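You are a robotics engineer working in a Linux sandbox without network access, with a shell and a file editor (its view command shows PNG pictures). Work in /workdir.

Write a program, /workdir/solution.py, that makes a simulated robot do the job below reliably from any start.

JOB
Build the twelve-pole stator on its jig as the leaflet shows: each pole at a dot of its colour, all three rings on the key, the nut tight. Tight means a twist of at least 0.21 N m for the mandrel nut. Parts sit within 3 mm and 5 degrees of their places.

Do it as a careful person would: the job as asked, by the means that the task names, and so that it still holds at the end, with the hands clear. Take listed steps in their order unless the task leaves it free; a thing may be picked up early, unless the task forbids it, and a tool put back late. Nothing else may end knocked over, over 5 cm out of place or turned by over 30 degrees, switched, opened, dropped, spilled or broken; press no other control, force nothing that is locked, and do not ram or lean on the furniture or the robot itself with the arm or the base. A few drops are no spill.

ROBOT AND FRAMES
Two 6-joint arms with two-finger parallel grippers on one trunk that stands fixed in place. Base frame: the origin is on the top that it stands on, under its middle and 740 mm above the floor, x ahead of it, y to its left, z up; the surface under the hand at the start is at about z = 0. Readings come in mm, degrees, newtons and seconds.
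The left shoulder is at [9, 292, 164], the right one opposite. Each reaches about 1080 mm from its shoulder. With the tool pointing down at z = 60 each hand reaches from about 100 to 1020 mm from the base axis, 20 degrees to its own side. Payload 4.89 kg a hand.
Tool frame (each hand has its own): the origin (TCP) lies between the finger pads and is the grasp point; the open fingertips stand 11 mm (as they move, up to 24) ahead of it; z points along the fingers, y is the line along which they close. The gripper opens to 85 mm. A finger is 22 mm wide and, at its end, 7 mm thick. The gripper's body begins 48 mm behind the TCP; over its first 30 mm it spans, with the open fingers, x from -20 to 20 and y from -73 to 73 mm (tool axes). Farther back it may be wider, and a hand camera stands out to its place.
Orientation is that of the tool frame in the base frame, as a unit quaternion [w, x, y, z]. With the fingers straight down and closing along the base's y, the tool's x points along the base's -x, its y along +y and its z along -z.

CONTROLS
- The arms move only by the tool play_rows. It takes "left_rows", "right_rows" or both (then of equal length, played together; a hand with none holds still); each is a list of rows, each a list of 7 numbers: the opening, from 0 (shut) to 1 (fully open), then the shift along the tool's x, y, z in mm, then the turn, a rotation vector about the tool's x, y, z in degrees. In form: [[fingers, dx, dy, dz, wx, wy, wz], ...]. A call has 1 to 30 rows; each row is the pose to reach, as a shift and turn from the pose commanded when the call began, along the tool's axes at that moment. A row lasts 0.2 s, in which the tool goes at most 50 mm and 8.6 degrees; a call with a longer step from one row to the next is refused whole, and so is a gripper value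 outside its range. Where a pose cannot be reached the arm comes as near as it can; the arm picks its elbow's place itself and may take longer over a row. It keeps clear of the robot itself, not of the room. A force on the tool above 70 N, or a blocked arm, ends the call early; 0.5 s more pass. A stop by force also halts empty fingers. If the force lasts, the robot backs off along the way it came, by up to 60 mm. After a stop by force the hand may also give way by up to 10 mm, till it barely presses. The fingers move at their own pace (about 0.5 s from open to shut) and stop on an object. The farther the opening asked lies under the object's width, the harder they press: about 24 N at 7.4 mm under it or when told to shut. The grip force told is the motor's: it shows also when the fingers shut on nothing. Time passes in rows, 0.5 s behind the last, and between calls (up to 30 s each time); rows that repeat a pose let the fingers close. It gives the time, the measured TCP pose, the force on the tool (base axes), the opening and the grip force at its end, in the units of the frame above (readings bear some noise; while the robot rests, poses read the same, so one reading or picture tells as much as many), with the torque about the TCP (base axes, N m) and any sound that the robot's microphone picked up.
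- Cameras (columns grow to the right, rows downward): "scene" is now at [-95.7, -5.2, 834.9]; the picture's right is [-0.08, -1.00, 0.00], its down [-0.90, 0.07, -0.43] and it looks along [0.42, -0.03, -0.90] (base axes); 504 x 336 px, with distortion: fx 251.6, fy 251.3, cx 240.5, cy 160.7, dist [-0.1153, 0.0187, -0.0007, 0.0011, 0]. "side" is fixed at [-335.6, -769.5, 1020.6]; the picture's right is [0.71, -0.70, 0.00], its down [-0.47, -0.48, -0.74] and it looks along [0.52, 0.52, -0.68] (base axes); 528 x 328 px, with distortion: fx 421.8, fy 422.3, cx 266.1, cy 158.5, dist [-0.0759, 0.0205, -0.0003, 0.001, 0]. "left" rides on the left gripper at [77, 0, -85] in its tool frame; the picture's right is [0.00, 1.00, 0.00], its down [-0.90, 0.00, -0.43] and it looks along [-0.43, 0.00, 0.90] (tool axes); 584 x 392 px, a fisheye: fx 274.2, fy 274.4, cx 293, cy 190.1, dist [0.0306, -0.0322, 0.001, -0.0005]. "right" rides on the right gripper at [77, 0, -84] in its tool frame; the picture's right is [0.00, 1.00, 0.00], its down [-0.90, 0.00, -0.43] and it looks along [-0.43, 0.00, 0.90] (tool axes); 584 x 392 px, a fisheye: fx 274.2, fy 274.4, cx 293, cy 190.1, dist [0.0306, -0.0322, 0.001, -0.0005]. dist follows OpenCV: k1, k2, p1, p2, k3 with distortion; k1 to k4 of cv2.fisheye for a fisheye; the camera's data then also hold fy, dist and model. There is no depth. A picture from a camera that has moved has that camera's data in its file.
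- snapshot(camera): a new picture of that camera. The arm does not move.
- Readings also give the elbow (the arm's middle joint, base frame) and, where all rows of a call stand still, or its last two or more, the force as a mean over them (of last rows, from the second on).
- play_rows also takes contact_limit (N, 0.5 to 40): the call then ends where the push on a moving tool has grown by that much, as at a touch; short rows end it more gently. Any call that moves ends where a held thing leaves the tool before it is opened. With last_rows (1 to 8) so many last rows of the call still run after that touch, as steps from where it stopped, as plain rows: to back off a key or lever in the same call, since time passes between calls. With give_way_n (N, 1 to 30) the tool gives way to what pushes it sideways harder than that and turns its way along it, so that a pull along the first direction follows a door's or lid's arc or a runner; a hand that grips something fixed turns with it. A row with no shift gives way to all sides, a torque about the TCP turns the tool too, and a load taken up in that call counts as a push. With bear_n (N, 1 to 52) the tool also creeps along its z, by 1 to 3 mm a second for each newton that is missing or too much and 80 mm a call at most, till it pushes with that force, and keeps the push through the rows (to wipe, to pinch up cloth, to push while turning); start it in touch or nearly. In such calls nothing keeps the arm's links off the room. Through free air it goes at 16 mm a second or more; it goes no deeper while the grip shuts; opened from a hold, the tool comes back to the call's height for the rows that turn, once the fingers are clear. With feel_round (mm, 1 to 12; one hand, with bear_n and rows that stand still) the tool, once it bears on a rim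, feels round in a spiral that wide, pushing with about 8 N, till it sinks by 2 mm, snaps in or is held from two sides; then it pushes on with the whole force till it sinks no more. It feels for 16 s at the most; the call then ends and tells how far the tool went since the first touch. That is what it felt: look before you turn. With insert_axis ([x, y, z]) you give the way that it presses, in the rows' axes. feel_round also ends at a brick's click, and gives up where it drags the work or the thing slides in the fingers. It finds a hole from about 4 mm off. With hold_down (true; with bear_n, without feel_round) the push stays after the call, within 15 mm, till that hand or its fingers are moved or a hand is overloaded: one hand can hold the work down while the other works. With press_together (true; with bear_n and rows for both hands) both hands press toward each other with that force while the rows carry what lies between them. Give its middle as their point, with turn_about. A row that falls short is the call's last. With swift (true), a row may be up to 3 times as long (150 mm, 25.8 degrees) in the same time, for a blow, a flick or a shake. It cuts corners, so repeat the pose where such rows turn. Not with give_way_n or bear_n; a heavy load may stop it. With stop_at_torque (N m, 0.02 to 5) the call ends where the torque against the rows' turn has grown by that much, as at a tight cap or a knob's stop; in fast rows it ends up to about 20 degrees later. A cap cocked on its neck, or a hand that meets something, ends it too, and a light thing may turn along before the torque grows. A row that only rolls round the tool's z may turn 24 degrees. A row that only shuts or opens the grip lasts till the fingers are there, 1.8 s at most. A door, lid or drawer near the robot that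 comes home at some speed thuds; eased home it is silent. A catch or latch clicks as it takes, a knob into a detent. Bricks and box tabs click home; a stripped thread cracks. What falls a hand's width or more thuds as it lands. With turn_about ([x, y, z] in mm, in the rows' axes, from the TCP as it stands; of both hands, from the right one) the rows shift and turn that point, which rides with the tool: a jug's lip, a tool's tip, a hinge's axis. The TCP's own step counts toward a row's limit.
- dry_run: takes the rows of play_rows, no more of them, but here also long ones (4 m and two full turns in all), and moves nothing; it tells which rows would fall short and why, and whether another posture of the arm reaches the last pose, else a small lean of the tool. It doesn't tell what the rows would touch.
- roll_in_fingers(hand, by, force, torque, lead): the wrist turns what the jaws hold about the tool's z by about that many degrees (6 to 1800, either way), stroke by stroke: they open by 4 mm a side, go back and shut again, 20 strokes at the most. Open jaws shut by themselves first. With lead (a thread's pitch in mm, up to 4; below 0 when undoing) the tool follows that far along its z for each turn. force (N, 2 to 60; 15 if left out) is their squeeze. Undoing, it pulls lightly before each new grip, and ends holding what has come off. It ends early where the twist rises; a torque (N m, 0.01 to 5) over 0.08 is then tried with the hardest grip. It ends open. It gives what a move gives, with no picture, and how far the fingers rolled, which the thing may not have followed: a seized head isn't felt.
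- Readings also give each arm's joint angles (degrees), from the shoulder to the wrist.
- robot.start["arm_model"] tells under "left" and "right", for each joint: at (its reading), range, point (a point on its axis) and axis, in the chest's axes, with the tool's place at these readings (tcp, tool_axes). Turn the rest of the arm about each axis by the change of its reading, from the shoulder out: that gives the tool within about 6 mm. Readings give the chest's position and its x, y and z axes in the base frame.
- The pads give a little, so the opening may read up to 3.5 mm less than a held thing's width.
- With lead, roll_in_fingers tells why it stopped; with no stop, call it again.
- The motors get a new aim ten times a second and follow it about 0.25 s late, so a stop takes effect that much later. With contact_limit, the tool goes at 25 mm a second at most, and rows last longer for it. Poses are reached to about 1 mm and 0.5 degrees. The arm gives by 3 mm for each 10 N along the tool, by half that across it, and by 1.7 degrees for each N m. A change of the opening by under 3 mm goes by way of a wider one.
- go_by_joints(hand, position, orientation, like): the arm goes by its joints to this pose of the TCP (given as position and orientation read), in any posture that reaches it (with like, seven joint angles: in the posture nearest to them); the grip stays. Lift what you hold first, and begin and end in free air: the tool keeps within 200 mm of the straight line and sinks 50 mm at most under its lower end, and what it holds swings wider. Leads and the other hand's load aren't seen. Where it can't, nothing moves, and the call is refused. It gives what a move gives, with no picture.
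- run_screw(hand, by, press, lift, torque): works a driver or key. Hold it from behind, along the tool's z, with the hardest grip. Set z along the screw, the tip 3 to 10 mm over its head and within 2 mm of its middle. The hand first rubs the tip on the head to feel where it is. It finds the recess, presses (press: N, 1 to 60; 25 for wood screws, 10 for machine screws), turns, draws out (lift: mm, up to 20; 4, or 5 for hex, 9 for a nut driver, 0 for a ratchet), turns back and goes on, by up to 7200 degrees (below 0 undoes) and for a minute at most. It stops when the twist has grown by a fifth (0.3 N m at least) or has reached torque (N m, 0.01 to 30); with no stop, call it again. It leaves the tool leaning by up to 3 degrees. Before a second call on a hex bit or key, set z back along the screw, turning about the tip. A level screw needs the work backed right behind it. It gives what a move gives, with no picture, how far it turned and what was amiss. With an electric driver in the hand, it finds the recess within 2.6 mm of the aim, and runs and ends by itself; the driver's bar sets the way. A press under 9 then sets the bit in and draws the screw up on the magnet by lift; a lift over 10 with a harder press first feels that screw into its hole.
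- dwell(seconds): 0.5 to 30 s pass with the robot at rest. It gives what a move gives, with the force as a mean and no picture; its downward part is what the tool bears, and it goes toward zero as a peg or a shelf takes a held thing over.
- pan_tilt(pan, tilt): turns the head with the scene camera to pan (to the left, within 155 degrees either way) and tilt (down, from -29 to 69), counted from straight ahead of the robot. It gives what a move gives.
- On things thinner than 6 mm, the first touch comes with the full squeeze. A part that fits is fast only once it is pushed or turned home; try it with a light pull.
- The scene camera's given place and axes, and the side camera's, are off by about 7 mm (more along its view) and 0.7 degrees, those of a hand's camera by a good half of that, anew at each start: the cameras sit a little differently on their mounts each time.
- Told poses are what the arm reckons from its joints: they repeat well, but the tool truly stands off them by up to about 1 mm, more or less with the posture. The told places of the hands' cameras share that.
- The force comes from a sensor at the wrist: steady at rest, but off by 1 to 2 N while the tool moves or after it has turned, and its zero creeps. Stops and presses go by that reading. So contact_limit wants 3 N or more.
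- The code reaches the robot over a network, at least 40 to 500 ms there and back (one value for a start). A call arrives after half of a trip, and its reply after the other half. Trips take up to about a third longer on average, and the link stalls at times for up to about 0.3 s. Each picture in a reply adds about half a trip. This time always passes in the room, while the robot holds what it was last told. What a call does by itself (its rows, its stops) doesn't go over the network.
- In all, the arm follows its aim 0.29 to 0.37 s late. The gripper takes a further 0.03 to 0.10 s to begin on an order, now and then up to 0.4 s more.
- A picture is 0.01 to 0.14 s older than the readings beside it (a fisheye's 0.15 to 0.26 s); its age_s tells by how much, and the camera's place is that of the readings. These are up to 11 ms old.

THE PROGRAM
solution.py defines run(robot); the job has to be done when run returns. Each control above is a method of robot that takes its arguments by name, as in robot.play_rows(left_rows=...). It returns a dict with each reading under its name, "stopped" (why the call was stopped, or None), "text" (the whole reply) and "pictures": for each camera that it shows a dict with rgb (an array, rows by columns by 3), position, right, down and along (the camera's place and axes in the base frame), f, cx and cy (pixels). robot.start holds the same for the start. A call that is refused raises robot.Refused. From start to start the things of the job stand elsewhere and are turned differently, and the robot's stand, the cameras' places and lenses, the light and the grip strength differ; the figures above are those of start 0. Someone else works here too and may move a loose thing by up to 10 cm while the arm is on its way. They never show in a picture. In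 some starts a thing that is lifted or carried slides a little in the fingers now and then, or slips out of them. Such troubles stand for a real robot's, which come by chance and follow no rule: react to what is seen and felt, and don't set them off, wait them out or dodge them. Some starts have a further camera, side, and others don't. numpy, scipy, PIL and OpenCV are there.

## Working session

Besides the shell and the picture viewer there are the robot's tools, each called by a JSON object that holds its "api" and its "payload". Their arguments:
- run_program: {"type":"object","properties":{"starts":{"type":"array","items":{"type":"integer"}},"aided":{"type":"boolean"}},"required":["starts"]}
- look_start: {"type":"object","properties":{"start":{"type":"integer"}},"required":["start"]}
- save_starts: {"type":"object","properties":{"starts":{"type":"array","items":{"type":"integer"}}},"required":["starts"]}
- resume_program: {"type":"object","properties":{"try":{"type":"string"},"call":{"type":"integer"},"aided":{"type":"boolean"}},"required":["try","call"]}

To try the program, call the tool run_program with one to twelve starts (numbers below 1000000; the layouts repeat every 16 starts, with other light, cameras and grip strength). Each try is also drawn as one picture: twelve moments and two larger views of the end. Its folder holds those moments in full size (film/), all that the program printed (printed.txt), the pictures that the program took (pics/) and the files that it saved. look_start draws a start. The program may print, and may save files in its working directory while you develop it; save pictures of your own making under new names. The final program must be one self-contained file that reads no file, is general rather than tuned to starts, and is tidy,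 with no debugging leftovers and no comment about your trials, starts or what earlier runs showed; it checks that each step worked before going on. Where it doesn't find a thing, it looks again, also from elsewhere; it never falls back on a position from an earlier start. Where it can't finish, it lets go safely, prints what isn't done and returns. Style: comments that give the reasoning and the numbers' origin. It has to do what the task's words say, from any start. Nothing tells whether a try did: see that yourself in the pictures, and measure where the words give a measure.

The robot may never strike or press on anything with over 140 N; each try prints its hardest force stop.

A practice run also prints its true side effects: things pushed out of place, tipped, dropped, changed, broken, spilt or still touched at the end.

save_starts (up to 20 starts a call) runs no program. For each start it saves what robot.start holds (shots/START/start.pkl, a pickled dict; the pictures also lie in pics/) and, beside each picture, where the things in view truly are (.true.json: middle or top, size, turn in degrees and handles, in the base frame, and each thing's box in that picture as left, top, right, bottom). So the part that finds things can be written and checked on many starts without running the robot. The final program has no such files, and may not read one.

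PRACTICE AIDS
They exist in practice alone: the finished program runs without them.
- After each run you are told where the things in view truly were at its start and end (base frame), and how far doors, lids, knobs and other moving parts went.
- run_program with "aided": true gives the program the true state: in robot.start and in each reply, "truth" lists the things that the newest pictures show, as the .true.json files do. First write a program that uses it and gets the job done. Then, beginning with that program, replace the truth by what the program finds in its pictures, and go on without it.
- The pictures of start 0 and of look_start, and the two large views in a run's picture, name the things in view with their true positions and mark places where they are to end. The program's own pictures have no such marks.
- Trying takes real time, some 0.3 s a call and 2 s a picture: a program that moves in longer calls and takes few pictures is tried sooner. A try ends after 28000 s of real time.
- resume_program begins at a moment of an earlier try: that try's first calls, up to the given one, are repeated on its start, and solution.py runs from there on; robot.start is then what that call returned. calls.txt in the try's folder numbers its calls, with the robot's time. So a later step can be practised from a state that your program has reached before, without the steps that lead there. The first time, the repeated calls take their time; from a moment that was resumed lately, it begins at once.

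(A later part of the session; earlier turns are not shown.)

{"api": "run_program", "payload": {"starts": [2,13,5,10,14,15], "aided": true}}

```text
start 2: the program ran to its end; ended at 844 s after 385 calls; force stops 0; side effects: none; picture: runs/018_start2/film.png
truly, at the start (base frame, mm): slotted hub middle [351.0, 36.0, 10.0], turned 39.0 degrees; red pole middle [257.0, -265.0, 25.0], turned 180.0 degrees; yellow pole middle [163.0, 337.0, 21.0], turned 24.0 degrees; blue pole middle [190.0, 236.0, 25.0], turned -125.0 degrees; red pole middle [154.0, -109.0, 21.0], turned 82.0 degrees; yellow pole middle [249.0, 128.0, 25.0], turned -126.0 degrees; blue pole middle [78.0, -177.0, 21.0], turned -149.0 degrees; red pole middle [197.0, 136.0, 25.0], turned -179.0 degrees; yellow pole middle [249.0, 224.0, 25.0], turned 14.0 degrees; blue pole middle [257.0, -327.0, 25.0], turned 180.0 degrees; red pole middle [-19.0, 230.0, 21.0], turned -94.0 degrees; yellow pole middle [54.0, -250.0, 21.0], turned -56.0 degrees; blue pole middle [302.0, -78.0, 21.0], turned -2.0 degrees; locking flange middle [365.0, 244.0, 9.0], turned 5.0 degrees; star ring middle [391.0, -102.0, 5.0], turned -157.0 degrees; terminal ring middle [380.0, -242.0, 9.0], turned 103.0 degrees
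truly, at the end (base frame, mm): slotted hub middle [225.0, -30.0, 28.0], turned 90.0 degrees; red pole middle [187.0, -40.0, 37.0], turned -165.0 degrees; yellow pole middle [163.0, 337.0, 21.0], turned 24.0 degrees; blue pole middle [190.0, 236.0, 25.0], turned -125.0 degrees; red pole middle [215.0, 8.0, 31.0], turned 105.0 degrees; yellow pole middle [249.0, 128.0, 25.0], turned -126.0 degrees; blue pole middle [78.0, -177.0, 21.0], turned -149.0 degrees; red pole middle [235.0, -68.0, 31.0], turned -75.0 degrees; yellow pole middle [249.0, 224.0, 25.0], turned 14.0 degrees; blue pole middle [257.0, -327.0, 25.0], turned 180.0 degrees; red pole middle [-60.0, 315.0, 21.0], turned -90.0 degrees; yellow pole middle [54.0, -250.0, 21.0], turned -56.0 degrees; blue pole middle [302.0, -78.0, 21.0], turned -2.0 degrees; locking flange middle [365.0, 244.0, 9.0], turned 5.0 degrees; star ring middle [391.0, -102.0, 5.0], turned -157.0 degrees; terminal ring middle [380.0, -242.0, 9.0], turned 103.0 degrees
red: DROPPED at [-38. -12. 160.]
red: it is not where it was
red: no grip on it is in reach
red: no grip on it is in reach
red: no grip on it is in reach
red: no grip on it is in reach
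red: no grip on it is in reach
red: no grip on it is in reach
red: no grip on it is in reach
red: no grip on it is in reach
red: no grip on it is in reach
red: no grip on it is in reach
red: no grip on it is in reach
Stopped: the red part could not be built in.
Not built in: 1 x red pole, 4 x yellow pole, 4 x blue pole, 1 x flange, 1 x star ring, 1 x terminal ring, 1 x nut

start 13: the program ran to its end; ended at 938 s after 476 calls; force stops 0; side effects: none; picture: runs/018_start13/film.png
truly, at the start (base frame, mm): slotted hub middle [372.0, 79.0, 10.0], turned -75.0 degrees; red pole middle [280.0, -224.0, 25.0], turned -155.0 degrees; yellow pole middle [348.0, 328.0, 21.0], turned 78.0 degrees; blue pole middle [210.0, 254.0, 25.0], turned -108.0 degrees; red pole middle [104.0, -160.0, 21.0], turned 139.0 degrees; yellow pole middle [286.0, 180.0, 25.0], turned -4.0 degrees; blue pole middle [2.0, -230.0, 21.0], turned 110.0 degrees; red pole middle [190.0, 140.0, 25.0], turned 92.0 degrees; yellow pole middle [258.0, 247.0, 25.0], turned 178.0 degrees; blue pole middle [255.0, -317.0, 25.0], turned 108.0 degrees; red pole middle [105.0, 192.0, 21.0], turned 147.0 degrees; yellow pole middle [180.0, -211.0, 25.0], turned 143.0 degrees; blue pole middle [283.0, -130.0, 21.0], turned -17.0 degrees; locking flange middle [97.0, -2.0, 9.0], turned -178.0 degrees; star ring middle [380.0, -110.0, 5.0], turned -104.0 degrees; terminal ring middle [364.0, -216.0, 9.0], turned 88.0 degrees
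truly, at the end (base frame, mm): slotted hub middle [225.0, -30.0, 28.0], turned 91.0 degrees; red pole middle [187.0, -40.0, 31.0], turned -165.0 degrees; yellow pole middle [197.0, -2.0, 31.0], turned 135.0 degrees; blue pole middle [210.0, 254.0, 25.0], turned -108.0 degrees; red pole middle [236.0, -67.0, 31.0], turned -75.0 degrees; yellow pole middle [276.0, 66.0, 9.0], turned -63.0 degrees; blue pole middle [2.0, -230.0, 21.0], turned 110.0 degrees; red pole middle [214.0, 8.0, 31.0], turned 106.0 degrees; yellow pole middle [198.0, -58.0, 31.0], turned -136.0 degrees; blue pole middle [255.0, -317.0, 25.0], turned 108.0 degrees; red pole middle [263.0, -19.0, 31.0], turned 13.0 degrees; yellow pole middle [180.0, -211.0, 25.0], turned 143.0 degrees; blue pole middle [283.0, -130.0, 21.0], turned -17.0 degrees; locking flange middle [97.0, -2.0, 9.0], turned -178.0 degrees; star ring middle [380.0, -110.0, 5.0], turned -104.0 degrees; terminal ring middle [364.0, -216.0, 9.0], turned 88.0 degrees
yellow: DROPPED at [ 39.   9. 169.]
Stopped: there is no place to set a part down.
Not built in: 2 x yellow pole, 4 x blue pole, 1 x flange, 1 x star ring, 1 x terminal ring, 1 x nut

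start 5: the program ran to its end; ended at 4287 s after 2490 calls; force stops 0; side effects: none; picture: runs/018_start5/film.png
truly, at the start (base frame, mm): slotted hub middle [449.0, 155.0, 10.0], turned -5.0 degrees; red pole middle [387.0, -217.0, 21.0], turned 61.0 degrees; yellow pole middle [242.0, 366.0, 21.0], turned -130.0 degrees; blue pole middle [154.0, 111.0, 21.0], turned 77.0 degrees; red pole middle [257.0, -243.0, 25.0], turned -130.0 degrees; yellow pole middle [307.0, 143.0, 25.0], turned 180.0 degrees; blue pole middle [367.0, -330.0, 21.0], turned -124.0 degrees; red pole middle [337.0, 63.0, 21.0], turned 20.0 degrees; yellow pole middle [321.0, 190.0, 25.0], turned 103.0 degrees; blue pole middle [276.0, -425.0, 21.0], turned 139.0 degrees; red pole middle [261.0, 247.0, 25.0], turned 13.0 degrees; yellow pole middle [247.0, -305.0, 25.0], turned 146.0 degrees; blue pole middle [307.0, -203.0, 25.0], turned 180.0 degrees; locking flange middle [410.0, 260.0, 9.0], turned -72.0 degrees; star ring middle [370.0, -75.0, 5.0], turned -10.0 degrees; terminal ring middle [456.0, -300.0, 9.0], turned 7.0 degrees
truly, at the end (base frame, mm): slotted hub middle [275.0, -30.0, 28.0], turned 93.0 degrees; red pole middle [263.0, 7.0, 31.0], turned 109.0 degrees; yellow pole middle [303.0, -56.0, 31.0], turned -45.0 degrees; blue pole middle [283.0, 8.0, 31.0], turned 78.0 degrees; red pole middle [238.0, -41.0, 31.0], turned -164.0 degrees; yellow pole middle [249.0, -59.0, 31.0], turned -133.0 degrees; blue pole middle [267.0, -68.0, 31.0], turned -101.0 degrees; red pole middle [421.0, -62.0, 9.0], turned 174.0 degrees; yellow pole middle [246.0, -4.0, 31.0], turned 138.0 degrees; blue pole middle [237.0, -22.0, 31.0], turned 168.0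 degrees; red pole middle [287.0, -67.0, 31.0], turned -73.0 degrees; yellow pole middle [301.0, -1.0, 31.0], turned 49.0 degrees; blue pole middle [313.0, -37.0, 31.0], turned -8.0 degrees; locking flange middle [275.0, -30.0, 47.0], turned 92.0 degrees; star ring middle [452.0, -243.0, 5.0], turned -51.0 degrees; terminal ring middle [459.0, -302.0, 9.0], turned 8.0 degrees
hub: it jams 49.6 mm above its seat
red: DROPPED at [-11.  38. 160.]
red: it stands 4.3 mm off its height
red: it stands 4.2 mm off its height
red: it stands 4.1 mm off its height
blue: DROPPED at [ 10.  38. 160.]
blue: it is not where it was
blue: stopped in row 13 (right hand): the held thing left the tool
blue: it has slid in the fingers
blue: it has slid in the fingers
star ring: stopped in row 12 (right hand): the held thing left the tool
Stopped: the star ring part is nowhere in sight.
Not built in: 1 x star ring, 1 x terminal ring, 1 x nut

start 10: the program ran to its end; ended at 2131 s after 1086 calls; force stops 0; side effects: none; picture: runs/018_start10/film.png
truly, at the start (base frame, mm): slotted hub middle [133.0, 37.0, 10.0], turned -128.0 degrees; red pole middle [257.0, -232.0, 25.0], turned 154.0 degrees; yellow pole middle [364.0, 340.0, 25.0], turned -163.0 degrees; blue pole middle [317.0, 261.0, 25.0], turned -163.0 degrees; red pole middle [199.0, -145.0, 25.0], turned 167.0 degrees; yellow pole middle [337.0, 86.0, 21.0], turned 53.0 degrees; blue pole middle [356.0, -417.0, 21.0], turned 85.0 degrees; red pole middle [357.0, 157.0, 21.0], turned 2.0 degrees; yellow pole middle [382.0, 281.0, 25.0], turned -163.0 degrees; blue pole middle [417.0, -370.0, 21.0], turned -170.0 degrees; red pole middle [173.0, 219.0, 21.0], turned 131.0 degrees; yellow pole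 middle [185.0, -206.0, 25.0], turned 167.0 degrees; blue pole middle [249.0, -175.0, 25.0], turned 139.0 degrees; locking flange middle [420.0, 29.0, 9.0], turned 7.0 degrees; star ring middle [459.0, -133.0, 5.0], turned -55.0 degrees; terminal ring middle [559.0, -204.0, 9.0], turned 24.0 degrees
truly, at the end (base frame, mm): slotted hub middle [275.0, 20.0, 28.0], turned 90.0 degrees; red pole middle [237.0, 10.0, 31.0], turned -166.0 degrees; yellow pole middle [247.0, -7.0, 31.0], turned -137.0 degrees; blue pole middle [238.0, 30.0, 31.0], turned 165.0 degrees; red pole middle [313.0, 30.0, 31.0], turned 16.0 degrees; yellow pole middle [303.0, 47.0, 31.0], turned 45.0 degrees; blue pole middle [313.0, 10.0, 31.0], turned -14.0 degrees; red pole middle [285.0, -18.0, 31.0], turned -74.0 degrees; yellow pole middle [248.0, 48.0, 31.0], turned 135.0 degrees; blue pole middle [265.0, -17.0, 31.0], turned -105.0 degrees; red pole middle [265.0, 58.0, 31.0], turned 106.0 degrees; yellow pole middle [302.0, -8.0, 31.0], turned -47.0 degrees; blue pole middle [286.0, 57.0, 31.0], turned 75.0 degrees; locking flange middle [275.0, 20.0, 47.0], turned 90.0 degrees; star ring middle [275.0, 20.0, 59.0], turned 90.0 degrees; terminal ring middle [275.0, 20.0, 73.0], turned 90.0 degrees
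red: DROPPED at [ 39.  10. 160.]
blue: it is not where it was
blue: DROPPED at [-10. -38. 160.]
flange: DROPPED at [ 69.  -1. 162.]
nut: DROPPED at [ -0.  -0. 160.]
The stator is built and its nut is tight.

start 14: the program ran to its end; ended at 2354 s after 1324 calls; force stops 0; side effects: none; picture: runs/018_start14/film.png
truly, at the start (base frame, mm): slotted hub middle [417.0, -82.0, 10.0], turned -78.0 degrees; red pole middle [264.0, -272.0, 25.0], turned -13.0 degrees; yellow pole middle [345.0, 323.0, 21.0], turned -66.0 degrees; blue pole middle [59.0, 117.0, 21.0], turned -30.0 degrees; red pole middle [159.0, -214.0, 25.0], turned 80.0 degrees; yellow pole middle [405.0, 49.0, 21.0], turned -95.0 degrees; blue pole middle [298.0, -415.0, 21.0], turned 174.0 degrees; red pole middle [128.0, 149.0, 21.0], turned -108.0 degrees; yellow pole middle [307.0, 205.0, 25.0], turned 180.0 degrees; blue pole middle [256.0, -318.0, 25.0], turned -172.0 degrees; red pole middle [256.0, 273.0, 25.0], turned -17.0 degrees; yellow pole middle [171.0, -282.0, 25.0], turned -15.0 degrees; blue pole middle [346.0, -89.0, 21.0], turned 147.0 degrees; locking flange middle [170.0, -62.0, 9.0], turned 112.0 degrees; star ring middle [476.0, -186.0, 5.0], turned -157.0 degrees; terminal ring middle [432.0, -297.0, 9.0], turned 88.0 degrees
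truly, at the end (base frame, mm): slotted hub middle [275.0, -30.0, 28.0], turned 90.0 degrees; red pole middle [238.0, -40.0, 31.0], turned -165.0 degrees; yellow pole middle [302.0, -57.0, 31.0], turned -45.0 degrees; blue pole middle [313.0, -40.0, 31.0], turned -14.0 degrees; red pole middle [265.0, 7.0, 31.0], turned 105.0 degrees; yellow pole middle [247.0, -3.0, 31.0], turned 137.0 degrees; blue pole middle [237.0, -20.0, 31.0], turned 164.0 degrees; red pole middle [285.0, -68.0, 31.0], turned -75.0 degrees; yellow pole middle [248.0, -58.0, 31.0], turned -135.0 degrees; blue pole middle [265.0, -68.0, 31.0], turned -104.0 degrees; red pole middle [313.0, -20.0, 31.0], turned 15.0 degrees; yellow pole middle [302.0, -2.0, 31.0], turned 45.0 degrees; blue pole middle [285.0, 8.0, 31.0], turned 75.0 degrees; star ring middle [275.0, -30.0, 59.0], turned 90.0 degrees; terminal ring middle [275.0, -30.0, 73.0], turned 90.0 degrees; mandrel nut middle [275.0, -30.0, 84.0], turned -140.0 degrees
yellow: DROPPED at [ 25.  -8. 165.]
blue: DROPPED at [ 15.  16. 161.]
terminal ring: DROPPED at [ 23. -33. 169.]
terminal ring: it is not where it was
nut: DROPPED at [ -0.  -0. 160.]
The stator is built and its nut is tight.

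start 15: the program ran to its end; ended at 2507 s after 1375 calls; force stops 0; side effects: none; picture: runs/018_start15/film.png
truly, at the start (base frame, mm): slotted hub middle [392.0, 147.0, 10.0], turned -95.0 degrees; red pole middle [291.0, -220.0, 25.0], turned -172.0 degrees; yellow pole middle [433.0, 292.0, 21.0], turned 142.0 degrees; blue pole middle [160.0, 173.0, 21.0], turned 91.0 degrees; red pole middle [106.0, 17.0, 21.0], turned 134.0 degrees; yellow pole middle [307.0, 193.0, 25.0], turned 180.0 degrees; blue pole middle [216.0, -279.0, 25.0], turned 162.0 degrees; red pole middle [253.0, 180.0, 25.0], turned 126.0 degrees; yellow pole middle [307.0, 255.0, 25.0], turned 180.0 degrees; blue pole middle [285.0, -274.0, 25.0], turned -161.0 degrees; red pole middle [379.0, 316.0, 21.0], turned -1.0 degrees; yellow pole middle [40.0, -157.0, 21.0], turned 72.0 degrees; blue pole middle [287.0, -144.0, 25.0], turned -138.0 degrees; locking flange middle [448.0, 22.0, 9.0], turned 136.0 degrees; star ring middle [410.0, -136.0, 5.0], turned 58.0 degrees; terminal ring middle [414.0, -244.0, 9.0], turned -64.0 degrees
truly, at the end (base frame, mm): slotted hub middle [275.0, 20.0, 28.0], turned 90.0 degrees; red pole middle [285.0, -18.0, 31.0], turned -76.0 degrees; yellow pole middle [247.0, 47.0, 31.0], turned 135.0 degrees; blue pole middle [285.0, 58.0, 31.0], turned 74.0 degrees; red pole middle [237.0, 10.0, 31.0], turned -166.0 degrees; yellow pole middle [248.0, -7.0, 31.0], turned -135.0 degrees; blue pole middle [265.0, -18.0, 31.0], turned -105.0 degrees; red pole middle [265.0, 58.0, 31.0], turned 104.0 degrees; yellow pole middle [303.0, 48.0, 31.0], turned 45.0 degrees; blue pole middle [237.0, 30.0, 31.0], turned 165.0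 degrees; red pole middle [313.0, 30.0, 31.0], turned 15.0 degrees; yellow pole middle [303.0, -7.0, 31.0], turned -45.0 degrees; blue pole middle [313.0, 10.0, 31.0], turned -15.0 degrees; locking flange middle [275.0, 20.0, 47.0], turned 90.0 degrees; star ring middle [275.0, 20.0, 59.0], turned 90.0 degrees; terminal ring middle [275.0, 20.0, 73.0], turned 90.0 degrees
hub: it is not where it was
red: DROPPED at [-23. -47. 168.]
blue: DROPPED at [ -4. -63. 162.]
star ring: DROPPED at [ 33. -27. 160.]
nut: DROPPED at [ -0.   0. 160.]
The stator is built and its nut is tight.
```

```bash
cd /workdir/runs; grep -h PROBE 018_start10/log.txt 018_start14/log.txt; grep -v "dots\|twists\|sight" 018_start5/log.txt | awk '/lower/&&NR>16{next} {print}' | cut -c1-150 | sed 's/np.float64//g;s/array//g' | awk '/pinch|turned/{n++; next} {if(n) print "  (" n/2 " pinches)"; n=0; print}' | head -110
```

```text
PROBE 30.0 [-0.17, -0.04, -0.06]
PROBE 1 0.2 [0.1, 0.0, 0.08]
PROBE 2 1.4 [0.03, -0.04, 0.14]
PROBE 3 2.5 [-0.03, -0.03, 0.07]
PROBE 4 3.4 [-0.06, -0.06, 0.08]
PROBE 6 5.5 [0.08, -0.08, 0.04]
PROBE 29.2 [-0.08, -0.1, -0.09]
PROBE 1 0.5 [-0.15, -0.06, -0.05]
PROBE 2 1.5 [0.2, 0.01, 0.09]
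PROBE 3 2.2 [0.01, -0.09, 0.16]
PROBE 4 3.3 [-0.01, -0.17, 0.2]
PROBE 6 4.9 [-0.03, -0.08, 0.39]
PLAN {('terminal ring', 1): 30.33883163800842, ('red', 3): 21.285134350147136, ('blue', 4): 27.958991017760027, ('nut', 1): 10.936111857568157}
left [-2.18 -3.1  -3.27 -0.6   0.19 -0.42] [274.88 -30.21   0.02] 179.92
right [ 0.64 -0.01 -1.68  0.53 -0.42  0.01] [275.05 -29.34   0.21] -179.99
stock 16 blue 275,-425 t1 m1.0; red 388,-215 t1 m0.8; yell 241,366 t1 m1.0; red 262,248 t2 m0.7; red 257,-244 t6 m0.6; red 338,65 t1 m0.8; yell 322,19
INSPECT v24 c90 cpu43 left hub [448.87 155.49   9.49] 85 0 true slotted hub [449.0, 155.0, 10.0] y-5.0 t0
  grasp c100 [-0.02  0.01 24.89] slant 0 0 58.0 69.0 True
  held 0.2 [-0.2 -0.  -0. ] 0.2 [1.45 0.58] TRUE v25 [ 0.1  0.1 -0.4] yaw 0 t0
  lower False 75.0 [ 0.03  0.31  0.11 -0.08  0.14 -0.19] [-0.02  0.15 -3.11] 58.0
  lower True 66.0 [ 0.33  0.21  2.91 -0.08  0.14 -0.19] [ 0.4 -0.4 -3.4] 58.0
  lower False 75.0 [ 0.45  0.15  0.11 -0.07  0.14 -0.1 ] [-0.34  0.12 -3.05] 58.0
  lower True 66.0 [ 0.63 -0.07  2.11 -0.07  0.14 -0.1 ] [-0.82  1.31  2.65] 58.0
  lower False 75.0 [ 0.92  0.12  0.61 -0.09  0.14 -0.01] [ 0.53 -0.56 -2.97] 58.0
  lower True 66.0 [ 0.59  0.28  1.91 -0.09  0.14 -0.01] [ 0.   0.2 -2.6] 58.0
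  lower True 23.0 [ 0.51  0.17 44.79 -0.09  0.14 -0.01] [ 0.7 -0.1 -3.2] 58.0
  lower True 16.0 [ 0.54  0.26 51.59 -0.11  0.02 -0.01] [ 0.3 -0.2 -2.6] 58.0
PRINT v26 c116 hub: it jams 49.6 mm above its seat
  set down c125 [139.66 -39.96   9.51]
INSPECT v28 c133 cpu47 left hub [140.28 -39.85   9.76] -127 0 true slotted hub [140.0, -40.0, 10.0] y143.0 t0
  grasp c143 [ 0.15 -0.25 24.71] slant 0 0 58.0 69.0 True
  held 0.2 [ 0.2 -0.2 -0.1] 0.2 [1.35 0.6 ] TRUE v29 [-0.3 -0.3 -0.1] yaw 0 t0
  press 0.3 [-1.36  1.8   7.72]
INSPECT v33 c179 cpu54 left red [337.74  63.55  20.08] 20 0 true red pole [337.0, 63.0, 21.0] y20.0 t0
  grasp c191 [-0.   -0.34 56.9 ] slant 0 0 20.8 31.6 True
  held 0.2 [-1.9 -0.1  2.9] 0.6 [1.44 0.54] TRUE v34 [-0.3 -0.2 -1.4] yaw 0 t0
  press 0.4 [-1.18  1.43  7.97]
INSPECT v39 c224 cpu61 right red [ 387.51 -215.2    20.61] 61 0 true red pole [387.0, -217.0, 21.0] y61.0 t0
  grasp c236 [ 0.    0.56 56.79] slant 0 0 20.8 31.6 True
PRINT v40 c241 red: DROPPED at [-11.  38. 160.]
stock 14 yell 306,144 t0 m1.1; blue 155,112 t1 m1.0; star 370,-74 t2 m1.3; blue 275,-425 t1 m1.0; yell 241,366 t1 m1.0; red 262,248 t2 m0.7; red 257,-
comb v45 red [(([264.,  13.,  40.]), 12, (0.83)), (([262., 248.,  24.]), 2, (0.72)), (([ 257., -244.,   24.]), 6, n
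  press 4.3 [ 0.1 -1.   2.6]
PRINT v45 c263 red: it stands 4.3 mm off its height
stock 14 yell 306,145 t1 m1.1; blue 155,113 t1 m0.9; star 370,-75 t1 m1.4; blue 275,-425 t1 m1.0; yell 241,366 t1 m1.0; red 262,248 t2 m0.7; red 257,-
comb v50 red [(([264.,  12.,  40.]), 9, (0.83)), (([262., 248.,  24.]), 2, (0.72)), (([ 257., -244.,   24.]), 6, np
  press 4.2 [ 0.1 -0.3  2.7]
PRINT v50 c284 red: it stands 4.2 mm off its height
stock 14 yell 306,145 t0 m1.0; blue 155,113 t1 m1.0; star 370,-74 t1 m1.3; blue 275,-425 t1 m1.0; yell 241,366 t1 m1.0; red 262,248 t2 m0.7; red 257,-
comb v55 red [(([264.,  12.,  41.]), 8, (0.77)), (([262., 248.,  24.]), 2, (0.72)), (([ 257., -244.,   24.]), 6, np
  press 4.1 [-0.4 -0.2  2.6]
PRINT v55 c305 red: it stands 4.1 mm off its height
stock 14 yell 306,145 t1 m1.1; blue 154,113 t1 m1.0; star 371,-74 t1 m1.3; blue 275,-425 t1 m1.0; yell 241,366 t1 m1.0; red 262,248 t2 m0.7; red 257,-
comb v60 red [(([264.,  12.,  41.]), 7, (0.75)), (([262., 248.,  24.]), 2, (0.72)), (([ 257., -244.,   24.]), 6, np
INSPECT v62 c328 cpu148 right red [264.26  11.1   41.17] 104 10 true red pole [265.0, 10.0, 41.0] y105.0 t9
  grasp c342 [ 0.    0.15 57.46] slant 0 10 20.8 26.6 True
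  held 0.3 [-1.8  0.2  2.8] 0.7 [1.62 0.61] TRUE v63 [-0.1  0.5 -0.8] yaw 0 t0
  press 0.4 [-1.93 -1.59  8.  ]
  (8 pinches)
INSPECT v83 c494 cpu159 right red [262.19 247.47  24.82] 13 0 true red pole [261.0, 247.0, 25.0] y13.0 t0
  grasp c504 [-0.   -0.16 57.5 ] slant 0 0 20.8 31.6 True
  held 1.0 [0.3 0.4 1.2] 2.9 [0.89 0.47] TRUE v84 [-0.2 -0.1 -0.2] yaw 0 t0
  press 0.2 [-1.91 -1.44  8.18]
  (8 pinches)
INSPECT v104 c657 cpu171 left red [ 255.75 -244.32   24.11] -129 0 true red pole [257.0, -243.0, 25.0] y-130.0 t0
  grasp c667 [ 0.    0.29 57.06] slant 0 0 20.8 31.6 True
  held 0.2 [-1.7 -0.   2.9] 0.3 [1.57 0.51] TRUE v105 [-0.2  0.5 -1.4] yaw 0 t0
  press 0.6 [-1.66  1.51  7.93]
  (1 pinches)
INSPECT v112 c716 cpu179 right yellow [305.77 143.29  25.4 ] 180 0 true yellow pole [307.0, 143.0, 25.0] y180.0 t0
  grasp c728 [-0.   -0.39 57.26] slant 0 0 20.8 31.6 True
  held 0.6 [-0.9  0.3  2.4] 1.8 [1.28 0.57] TRUE v113 [-0.4 -0.2 -0.3] yaw 0 t0
  press 0.7 [-1.85 -1.86  8.6 ]
  (8 pinches)
INSPECT v133 c879 cpu192 right yellow [241.43 365.8   21.52] -130 0 true yellow pole [242.0, 366.0, 21.0] y-130.0 t0
  grasp c889 [ 0.    0.08 57.33] slant 0 0 20.8 31.6 True
  held 0.5 [-1.3  0.4  2.4] 1.1 [1.31 0.66] TRUE v134 [ 0.8 -0.5  0.2] yaw 0 t1
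  press 0.5 [-1.51 -1.28 10.62]
  (8 pinches)
INSPECT v154 c1036 cpu205 left yellow [321.03 190.89  24.54] 103 0 true yellow pole [321.0, 190.0, 25.0] y103.0 t0
  grasp c1046 [-0.   -0.37 57.08] slant 0 0 20.8 31.6 True
  held 0.1 [-1.8 -0.   2.8] 0.4 [1.64 0.67] TRUE v155 [ 0.2  0.2 -0.6] yaw 0 t0
  press 0.6 [-1.16  1.4   8.02]
  (8 pinches)
INSPECT v175 c1223 cpu221 left yellow [ 245.69 -303.99   23.84] 146 0 true yellow pole [247.0, -305.0, 25.0] y146.0 t0
  grasp c1235 [-0.   -0.06 57.24] slant 0 0 20.8 31.6 True
  held 0.2 [-0.9 -0.1  1.1] 0.5 [1.24 0.59] TRUE v176 [-0.4 -0.2 -0.4] yaw 0 t0
  press 0.4 [-1.71  1.32  8.04]
  (2 pinches)
INSPECT v186 c1316 cpu231 right blue [154.28 112.18  21.03] 77 0 true blue pole [154.0, 111.0, 21.0] y77.0 t0
  grasp c1328 [-0.   -0.22 57.31] slant 0 0 20.8 31.6 True
PRINT v187 c1333 blue: DROPPED at [ 10.  38. 160.]
stock 9 blue 302,62 t102 m0.7; red 421,-62 t90 m0.8; star 370,-74 t2 m1.3; blue 275,-425 t1 m1.0; blue 306,-202 t1 m0.9; blue 367,-332 t2 m0.4; flan 4
INSPECT v191 c1350 cpu245 left blue [ 274.72 -424.82   19.83] 139 0 true blue pole [276.0, -425.0, 21.0] y139.0 t0
  grasp c1360 [-0.   -0.21 56.86] slant 0 0 20.8 31.6 True
  held 0.2 [-2.2  0.1  3. ] 1.3 [1.4  0.61] TRUE v192 [ 0.1 -0.1 -1.3] yaw 0 t0
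  press 0.3 [-1.27  1.8   8.41]
  (8 pinches)
PRINT v212 c1557 blue: it is not where it was
stock 8 red 423,-60 t90 m0.8; blue 367,-333 t1 m0.5; star 370,-74 t2 m1.3; term 458,-300 t1 m1.4; blue 301,-276 t3 m0.5; blue 302,62 t102 m0.7; flan 4
INSPECT v216 c1575 cpu274 right blue [302.77  62.64  15.65] -115 102 true blue pole [303.0, 63.0, 16.0] y-115.0 t101
  grasp c1585 [-13.04   0.    28.79] slant 45 57 24.0 36.0 False
  set down c1596 [259.96 200.14  27.33]
INSPECT v219 c1602 cpu279 right blue [260.18 202.65  25.27] 88 0 true blue pole [260.0, 201.0, 25.0] y88.0 t0
  grasp c1614 [-0.   -0.44 57.53] slant 0 0 20.8 31.6 True
PRINT v220 c1617 blue: stopped in row 13 (right hand): the held thing left the tool
stock 7 red 421,-62 t91 m0.8; star 370,-74 t2 m1.3; blue 367,-333 t1 m0.5; term 458,-300 t1 m1.4; blue 301,-276 t3 m0.5; flan 411,260 t1 m1.1; nut 413
comb v225 blue [(([286.,  13.,  44.]), 17, (0.47)), (([ 367., -333.,   18.]), 1, (0.47)), (([ 301., -276.,   26.]),
INSPECT v227 c1639 cpu308 right blue [286.11  12.81  44.7 ] 74 15 true blue pole [286.0, 12.0, 45.0] y75.0 t15
  grasp c1651 [-0.   -0.29 57.5 ] slant 0 16 20.8 31.6 True
  held 2.2 [-1.   0.2  5.7] 2.1 [1.43 0.72] TRUE v228 [ 0.  -0.3  3.9] yaw 0 t2
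PRINT v229 c1656 blue: it has slid in the fingers
  set down c1665 [160.21  40.21  19.48]
INSPECT v231 c1675 cpu315 right blue [160.87  40.37  21.08] 75 0 true blue pole [161.0, 39.0, 21.0] y75.0 t0
  grasp c1685 [-0.   -0.13 56.68] slant 0 0 20.8 31.6 True
  held 0.8 [-0.6  0.4  2.1] 0.4 [1.47 0.7 ] TRUE v232 [0.3 0.1 0. ] yaw 0 t0
  press 0.7 [-2.46 -2.16  9.45]
  (8 pinches)
INSPECT v252 c1834 cpu331 right blue [ 366.22 -330.95   21.14] -124 0 true blue pole [367.0, -330.0, 21.0] y-124.0 t0
  grasp c1844 [-0.   -0.37 56.89] slant 0 0 20.8 31.6 True
  held 0.4 [-1.   0.4  2. ] 1.0 [0.9  0.64] TRUE v253 [-0.3 -0.3  0.1] yaw 0 t0
  press 0.5 [ 1.12 -1.8   7.83]
```

```bash
cd /workdir; wc -l dev/src/*; cat dev/mk.sh; ls runs | tail -30
```

```text
   102 dev/src/a_head.py
   172 dev/src/b_shapes.py
   245 dev/src/c_view.py
   118 dev/src/d_jig.py
   305 dev/src/e_parts.py
   292 dev/src/f_arm.py
   122 dev/src/g_cell.py
   114 dev/src/h_grips.py
   294 dev/src/i_bench.py
   244 dev/src/j_job.py
  2008 total
#!/bin/sh
cd /workdir/dev; cat src/*.py > sol.py; cat sol.py rec.py > ../solution.py; echo "log=print" >> sol.py
007_start13
007_start2
007_start4
007_start8
008_start9
009_start9
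010_start9
011_start9
012_start3
012_start7
012_start9
013_start7
014_start3
015_start1
015_start12
016_start0
016_start11
016_start9
017_start13
017_start2
017_start4
017_start6
017_start8
017_start9
018_start10
018_start13
018_start14
018_start15
018_start2
018_start5
```

```bash
cd /workdir/dev/src; cat j_job.py
```

```text
# ---------------------------------------------------------------- building the stator

ATTEMPTS = 12     # for one part; taking it anew counts as one
NUT_TORQUE = 0.35  # N m; the job asks for 0.21, and the sensor is off by a few hundredths
NUT_PITCH = 1.25  # the stud is M8


class Job:
    def __init__(self, robot):
        self.robot = robot
        self.cell = Cell(robot)
        self.bench = Bench(self.cell)
        self.to_do = {name: list(seats) for name, seats in STEPS.items()}
        self.poles = []  # colour and seat of those built in

    def build(self):
        for arm in self.cell.arms:
            self.bench.views += self.cell.calibrate(arm)
            self.bench.survey(arm)
        self.bench.take_stock(self.bench.views)
        for name, seats in self.to_do.items():
            while seats:
                arm = self.install(name, seats)
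                try:
                    if self.poles and name != "nut":  # the nut leaves no room for the knuckles
                        self.true_up(arm)
                except (Setback, self.robot.Refused) as setback:
                    print(f"squaring a pole: {setback}")

    def install(self, name, seats):
        """Builds one part in, and strikes its seat off the list. Returns the arm that did it."""
        for _ in range(ATTEMPTS):
            try:
                self.bench.free_hand()
                part = self.bench.find(name)
                arm, number = self.bench.arms_for(part.middle)[0], self.seat_of(part, seats)
                if number is None:
                    self.bench.pick_up(part, seats)
                    arm, _, grip = self.bench.held
                    if not grip.fit_to_build:
                        continue
                    number = self.put_in(seats)
                part.pose = arm.jig @ seats[number]
                self.bench.lose(part)  # until it is felt and seen in its seat
                self.press(arm, part)
                self.check_by_sight(arm, part)
            except (Setback, self.robot.Refused) as setback:
                print(f"{name}: {setback}")
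                continue
            self.bench.built.append(part)
            self.bench.lost_at = None
            self.poles += [(name, seats[number])] if part.shape is POLE else []
            del seats[number]
            return arm
        raise Impasse(f"the {name} part could not be built in")

    def seat_of(self, part, seats):
        """The number of the seat that a part has dropped into, if any."""
        for number, seat in enumerate(seats):
            offset = difference(self.cell.jig @ seat, part.pose)
            angle, height = (length(offset[3:]), 15) if part.shape is POLE else (tilt(part.pose), 3)
            if length(offset[:2]) < 4 and abs(offset[2]) < height and angle < 12 and self.bench.doubts(part) < 3:
                return None if part.name == "nut" else number
        return None

    def put_in(self, seats):
        """Brings the held part into one of its seats and lets go. Returns the seat's number."""
        arm, part, _ = self.bench.held
        number, seat = self.bring_over(seats)
        height = arm.aim[2, 3]
        try:
            if part.shape is POLE:
                self.slide_in_pole(seat)
            elif part.name == "nut":
                self.screw_on_nut(seat)
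            else:
                self.slide_on_ring(seat)
        finally:
            arm.move(shift(z=height - arm.aim[2, 3]) @ arm.aim, pace=10)
        return number

    def bring_over(self, seats):
        """Carries the held part over one of its seats. Returns which, and its pose as seen from there."""
        arm, part, grip = self.bench.held
        underside = 14 + (POLES_TOP if part.shape is POLE else STUD_TOP)  # clear of the poles or the stud, even if it has slid
        goals = [arm.jig @ seat @ grip.pose for seat in seats]
        for number in np.argsort([apart(arm.pose, goal)[1] for goal in goals]):
            try:
                self.cell.go(arm, shift(z=underside - seats[number][2, 3]) @ goals[number], [goals[number]])
            except Unreachable:
                continue
            view = arm.look()
            self.bench.see_held(view)
            return number, jig_seen_in(view, arm.jig) @ seats[number]
        raise Setback("its seat is out of reach")

    def lower(self, pose, pace=CREEP):
        """Moves the held part to a pose, or till it touches. Returns how far above the pose it ends."""
        arm, _, grip = self.bench.held
        touched = arm.move(pose @ grip.pose, pace=pace, rest=2, contact_limit=TOUCH)
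        self.bench.feel_held()
        log('  lower', touched, pose[2,3].round(1), difference(pose, arm.pose @ inverse(grip.pose)), arm.force, arm.opening)
        return (arm.pose @ inverse(grip.pose))[2, 3] - pose[2, 3]

    def neighbours(self, seat):
        return [part for part in self.bench.built if part.shape is POLE and 10 < apart(part.pose, seat)[0] < 30]

    def slide_in_pole(self, seat):
        arm, _, grip = self.bench.held
        # The pole is let go a little above the plate, where the knuckles still clear the stud. The inner
        # pad is wider than the gap between two neighbours, so beside one it has to stay above its top.
        pads = carry(grip.pose, finger_points(grip.width))[:, 2].min()
        release = max(2.5, POLE.height - pads + 1.5 if self.neighbours(seat) else 0)
        # Held outward, the pole's inner flange passes the hub's edge. The dovetail enters 20 mm
        # above the seat, where the slot's mouth catches it from about a millimetre to the side.
        for outward, aside in ((0.7, 0), (0.7, 1.2), (0.7, -1.2), (1.7, 0), (-0.3, 0), (1.2, 2.4), (1.2, -2.4)):
            if (self.lower(seat @ shift(outward, aside, 32), pace=4) < 2
                    and self.lower(seat @ shift(outward, aside, 14)) < 2
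                    and self.lower(seat @ shift(outward / 2, aside / 2, release)) < 4):
                self.bench.release(4.0)
                return
            arm.move(shift(z=14) @ arm.aim, pace=5)
        raise Setback("it doesn't go into its slot")

    def slide_on_ring(self, seat):
        arm, part, _ = self.bench.held
        over_key = KEY_TOP - seat[2, 3]
        for angle in (0, 7, -7, 14, -14):  # the key's pointed end catches a keyway from some 8 degrees off
            if (self.lower(seat @ turn(z=angle) @ shift(z=over_key + 4), pace=4) < 2
                    and self.lower(seat @ turn(z=angle) @ shift(z=over_key - 5)) < 2):
                break
            arm.move(shift(z=6) @ arm.aim, pace=5)
        else:
            raise Setback("it doesn't go over the key")
        self.lower(seat @ turn(z=angle) @ shift(z=min(5, over_key - 5)), pace=3)
        proud = self.lower(seat @ turn(z=angle) @ shift(z=-2)) - 2
        if proud > 3:
            raise Setback(f"it jams {proud:.1f} mm above its seat")
        self.bench.release(4.0 if part.name == "flange" else 9.0)  # the flange's boss lies between the poles

    def screw_on_nut(self, seat):
        arm, _, _ = self.bench.held
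        self.lower(seat @ shift(z=14), pace=3)
        if not 2 < self.lower(seat, pace=1) < 12:  # the stud stands 9 mm above the terminal ring
            raise Setback("it didn't meet the stud")
        self.bench.held, self.bench.lost_at = None, seat[:3, 3]  # rolling ends with open fingers
        for _ in range(5):  # it takes some six turns
            if arm.roll(900, NUT_PITCH, NUT_TORQUE):
                return
        raise Setback("it doesn't get tight")

    def go_above(self, arm, tool, height):
        """Brings the fingers over a pose, whichever way round is nearer. Returns the pose chosen."""
        for pose in sorted((tool, tool @ turn(z=180)), key=lambda pose: apart(arm.pose, pose)[1]):
            try:
                self.cell.go(arm, shift(z=height) @ pose, [pose])
                return pose
            except Unreachable:
                continue
        raise Unreachable("the seat is out of reach")

    def press(self, arm, part):
        """Pushes a part home with both fingertips, and checks that it then stands as high as it should."""
        # The tips land on a pole's two flanges, or beside the mandrel, clear of the key and the terminal posts.
        arm.asked_opening = 12.0 if part.name in (*POLE_COLOURS, "nut") else 27.0
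        across = turn(z=90) if part.shape is POLE else np.eye(4)
        give = 0.9  # of the fingers, under this push
        on_top = part.pose @ across @ shift(z=part.shape.height + fingertip(arm.asked_opening) - give) @ DOWN
        on_top = self.go_above(arm, on_top, 18)
        arm.move(shift(z=-3) @ on_top, pace=2, rest=2, contact_limit=12)
        proud = arm.pose[2, 3] - on_top[2, 3]
        log('  press', round(proud, 1), arm.force)
        arm.move(shift(z=18) @ on_top, pace=10)
        if abs(proud) > 1.8:
            raise Setback(f"it stands {proud:.1f} mm off its height")

    def views_from_above(self, arm):
        """Views straight down on the mandrel, each with the hand's shadow on another side."""
        arm.asked_opening, top = FULL_OPENING, carry(arm.jig, [0, 0, POLES_TOP])
        now = heading(arm.pose) + 180
        for yaw in (0, 80, -80, 160):
            view = self.cell.view_from(arm, [looking_at(top, 165, now + yaw, 15.5, 10)])
            if view:
                yield view

    def check_by_sight(self, arm, part):
        for view in self.views_from_above(arm):
            if shows_in_seat(part, view):
                return
        raise Setback("it doesn't show in its seat")

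    def true_up(self, arm):
        """A dovetail's play lets a pole twist by 6 degrees, more than the job allows. This squares any that has."""
        for _ in range(8):
            views = []
            for allowed, view in zip((2.2, 2.7), self.views_from_above(arm)):  # a view tells a twist to about a degree
                views.append(view)
                twists = [twist_of(name, arm.jig @ seat, views) for name, seat in self.poles]
                log('  twists', view.n, twists, [tr(arm.jig @ seat).split('yaw')[-1] for _, seat in self.poles] if max(map(abs, twists)) > allowed else '')
                worst = int(np.abs(twists).argmax())
                if abs(twists[worst]) < allowed:
                    return
            if views:
                self.square(arm, arm.jig @ self.poles[worst][1], twists[worst])

    def square(self, arm, seat, twist):
        """Takes a twisted pole by the top of its outer flange and turns it back about its dovetail."""
        arm.asked_opening = 9.0
        pose = twisted(seat, twist)
        pinch = shift(9.6, 0, 37.5 + fingertip(2)) @ turn(z=90) @ DOWN  # a millimetre above the bobbin's bridge
        tool = self.go_above(arm, pose @ pinch, 12)
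        if not arm.move(tool, pace=CREEP, rest=2, contact_limit=TOUCH):
            arm.set_opening(0)
            log('  pinch', arm.opening, arm.force, tr(seat))
            arm.move(seat @ inverse(pose) @ tool, pace=1, rest=2)
            log('  turned', arm.opening, arm.force, tr(seat))
            arm.set_opening(9.0)
        arm.move(shift(z=12) @ arm.aim, pace=6)

    def withdraw(self):
        """Leaves nothing in the hands, and the hands clear of the work."""
        for _ in range(3):
            try:
                self.bench.free_hand()
                for arm in sorted(self.cell.arms, key=lambda arm: arm.pose[2, 3]):
                    self.cell.park(arm, PARKING_SWINGS[0])
                return
            except (Setback, Impasse, self.robot.Refused):
                if self.bench.held:  # it is set down on whatever is under it
                    arm = self.bench.held[0]
                    arm.move(shift(z=-arm.aim[2, 3]) @ arm.aim, pace=3, contact_limit=3)
                    self.bench.release(11)


def run(robot):
    job = Job(robot)
    try:
        job.build()
    except (Setback, Impasse, robot.Refused) as reason:
        print(f"Stopped: {reason}.")
    job.withdraw()
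    left = [f"{len(seats)} x {name}" + " pole" * (name in POLE_COLOURS) for name, seats in job.to_do.items() if seats]
    print("Not built in: " + ", ".join(left) if left else "The stator is built and its nut is tight.")
```

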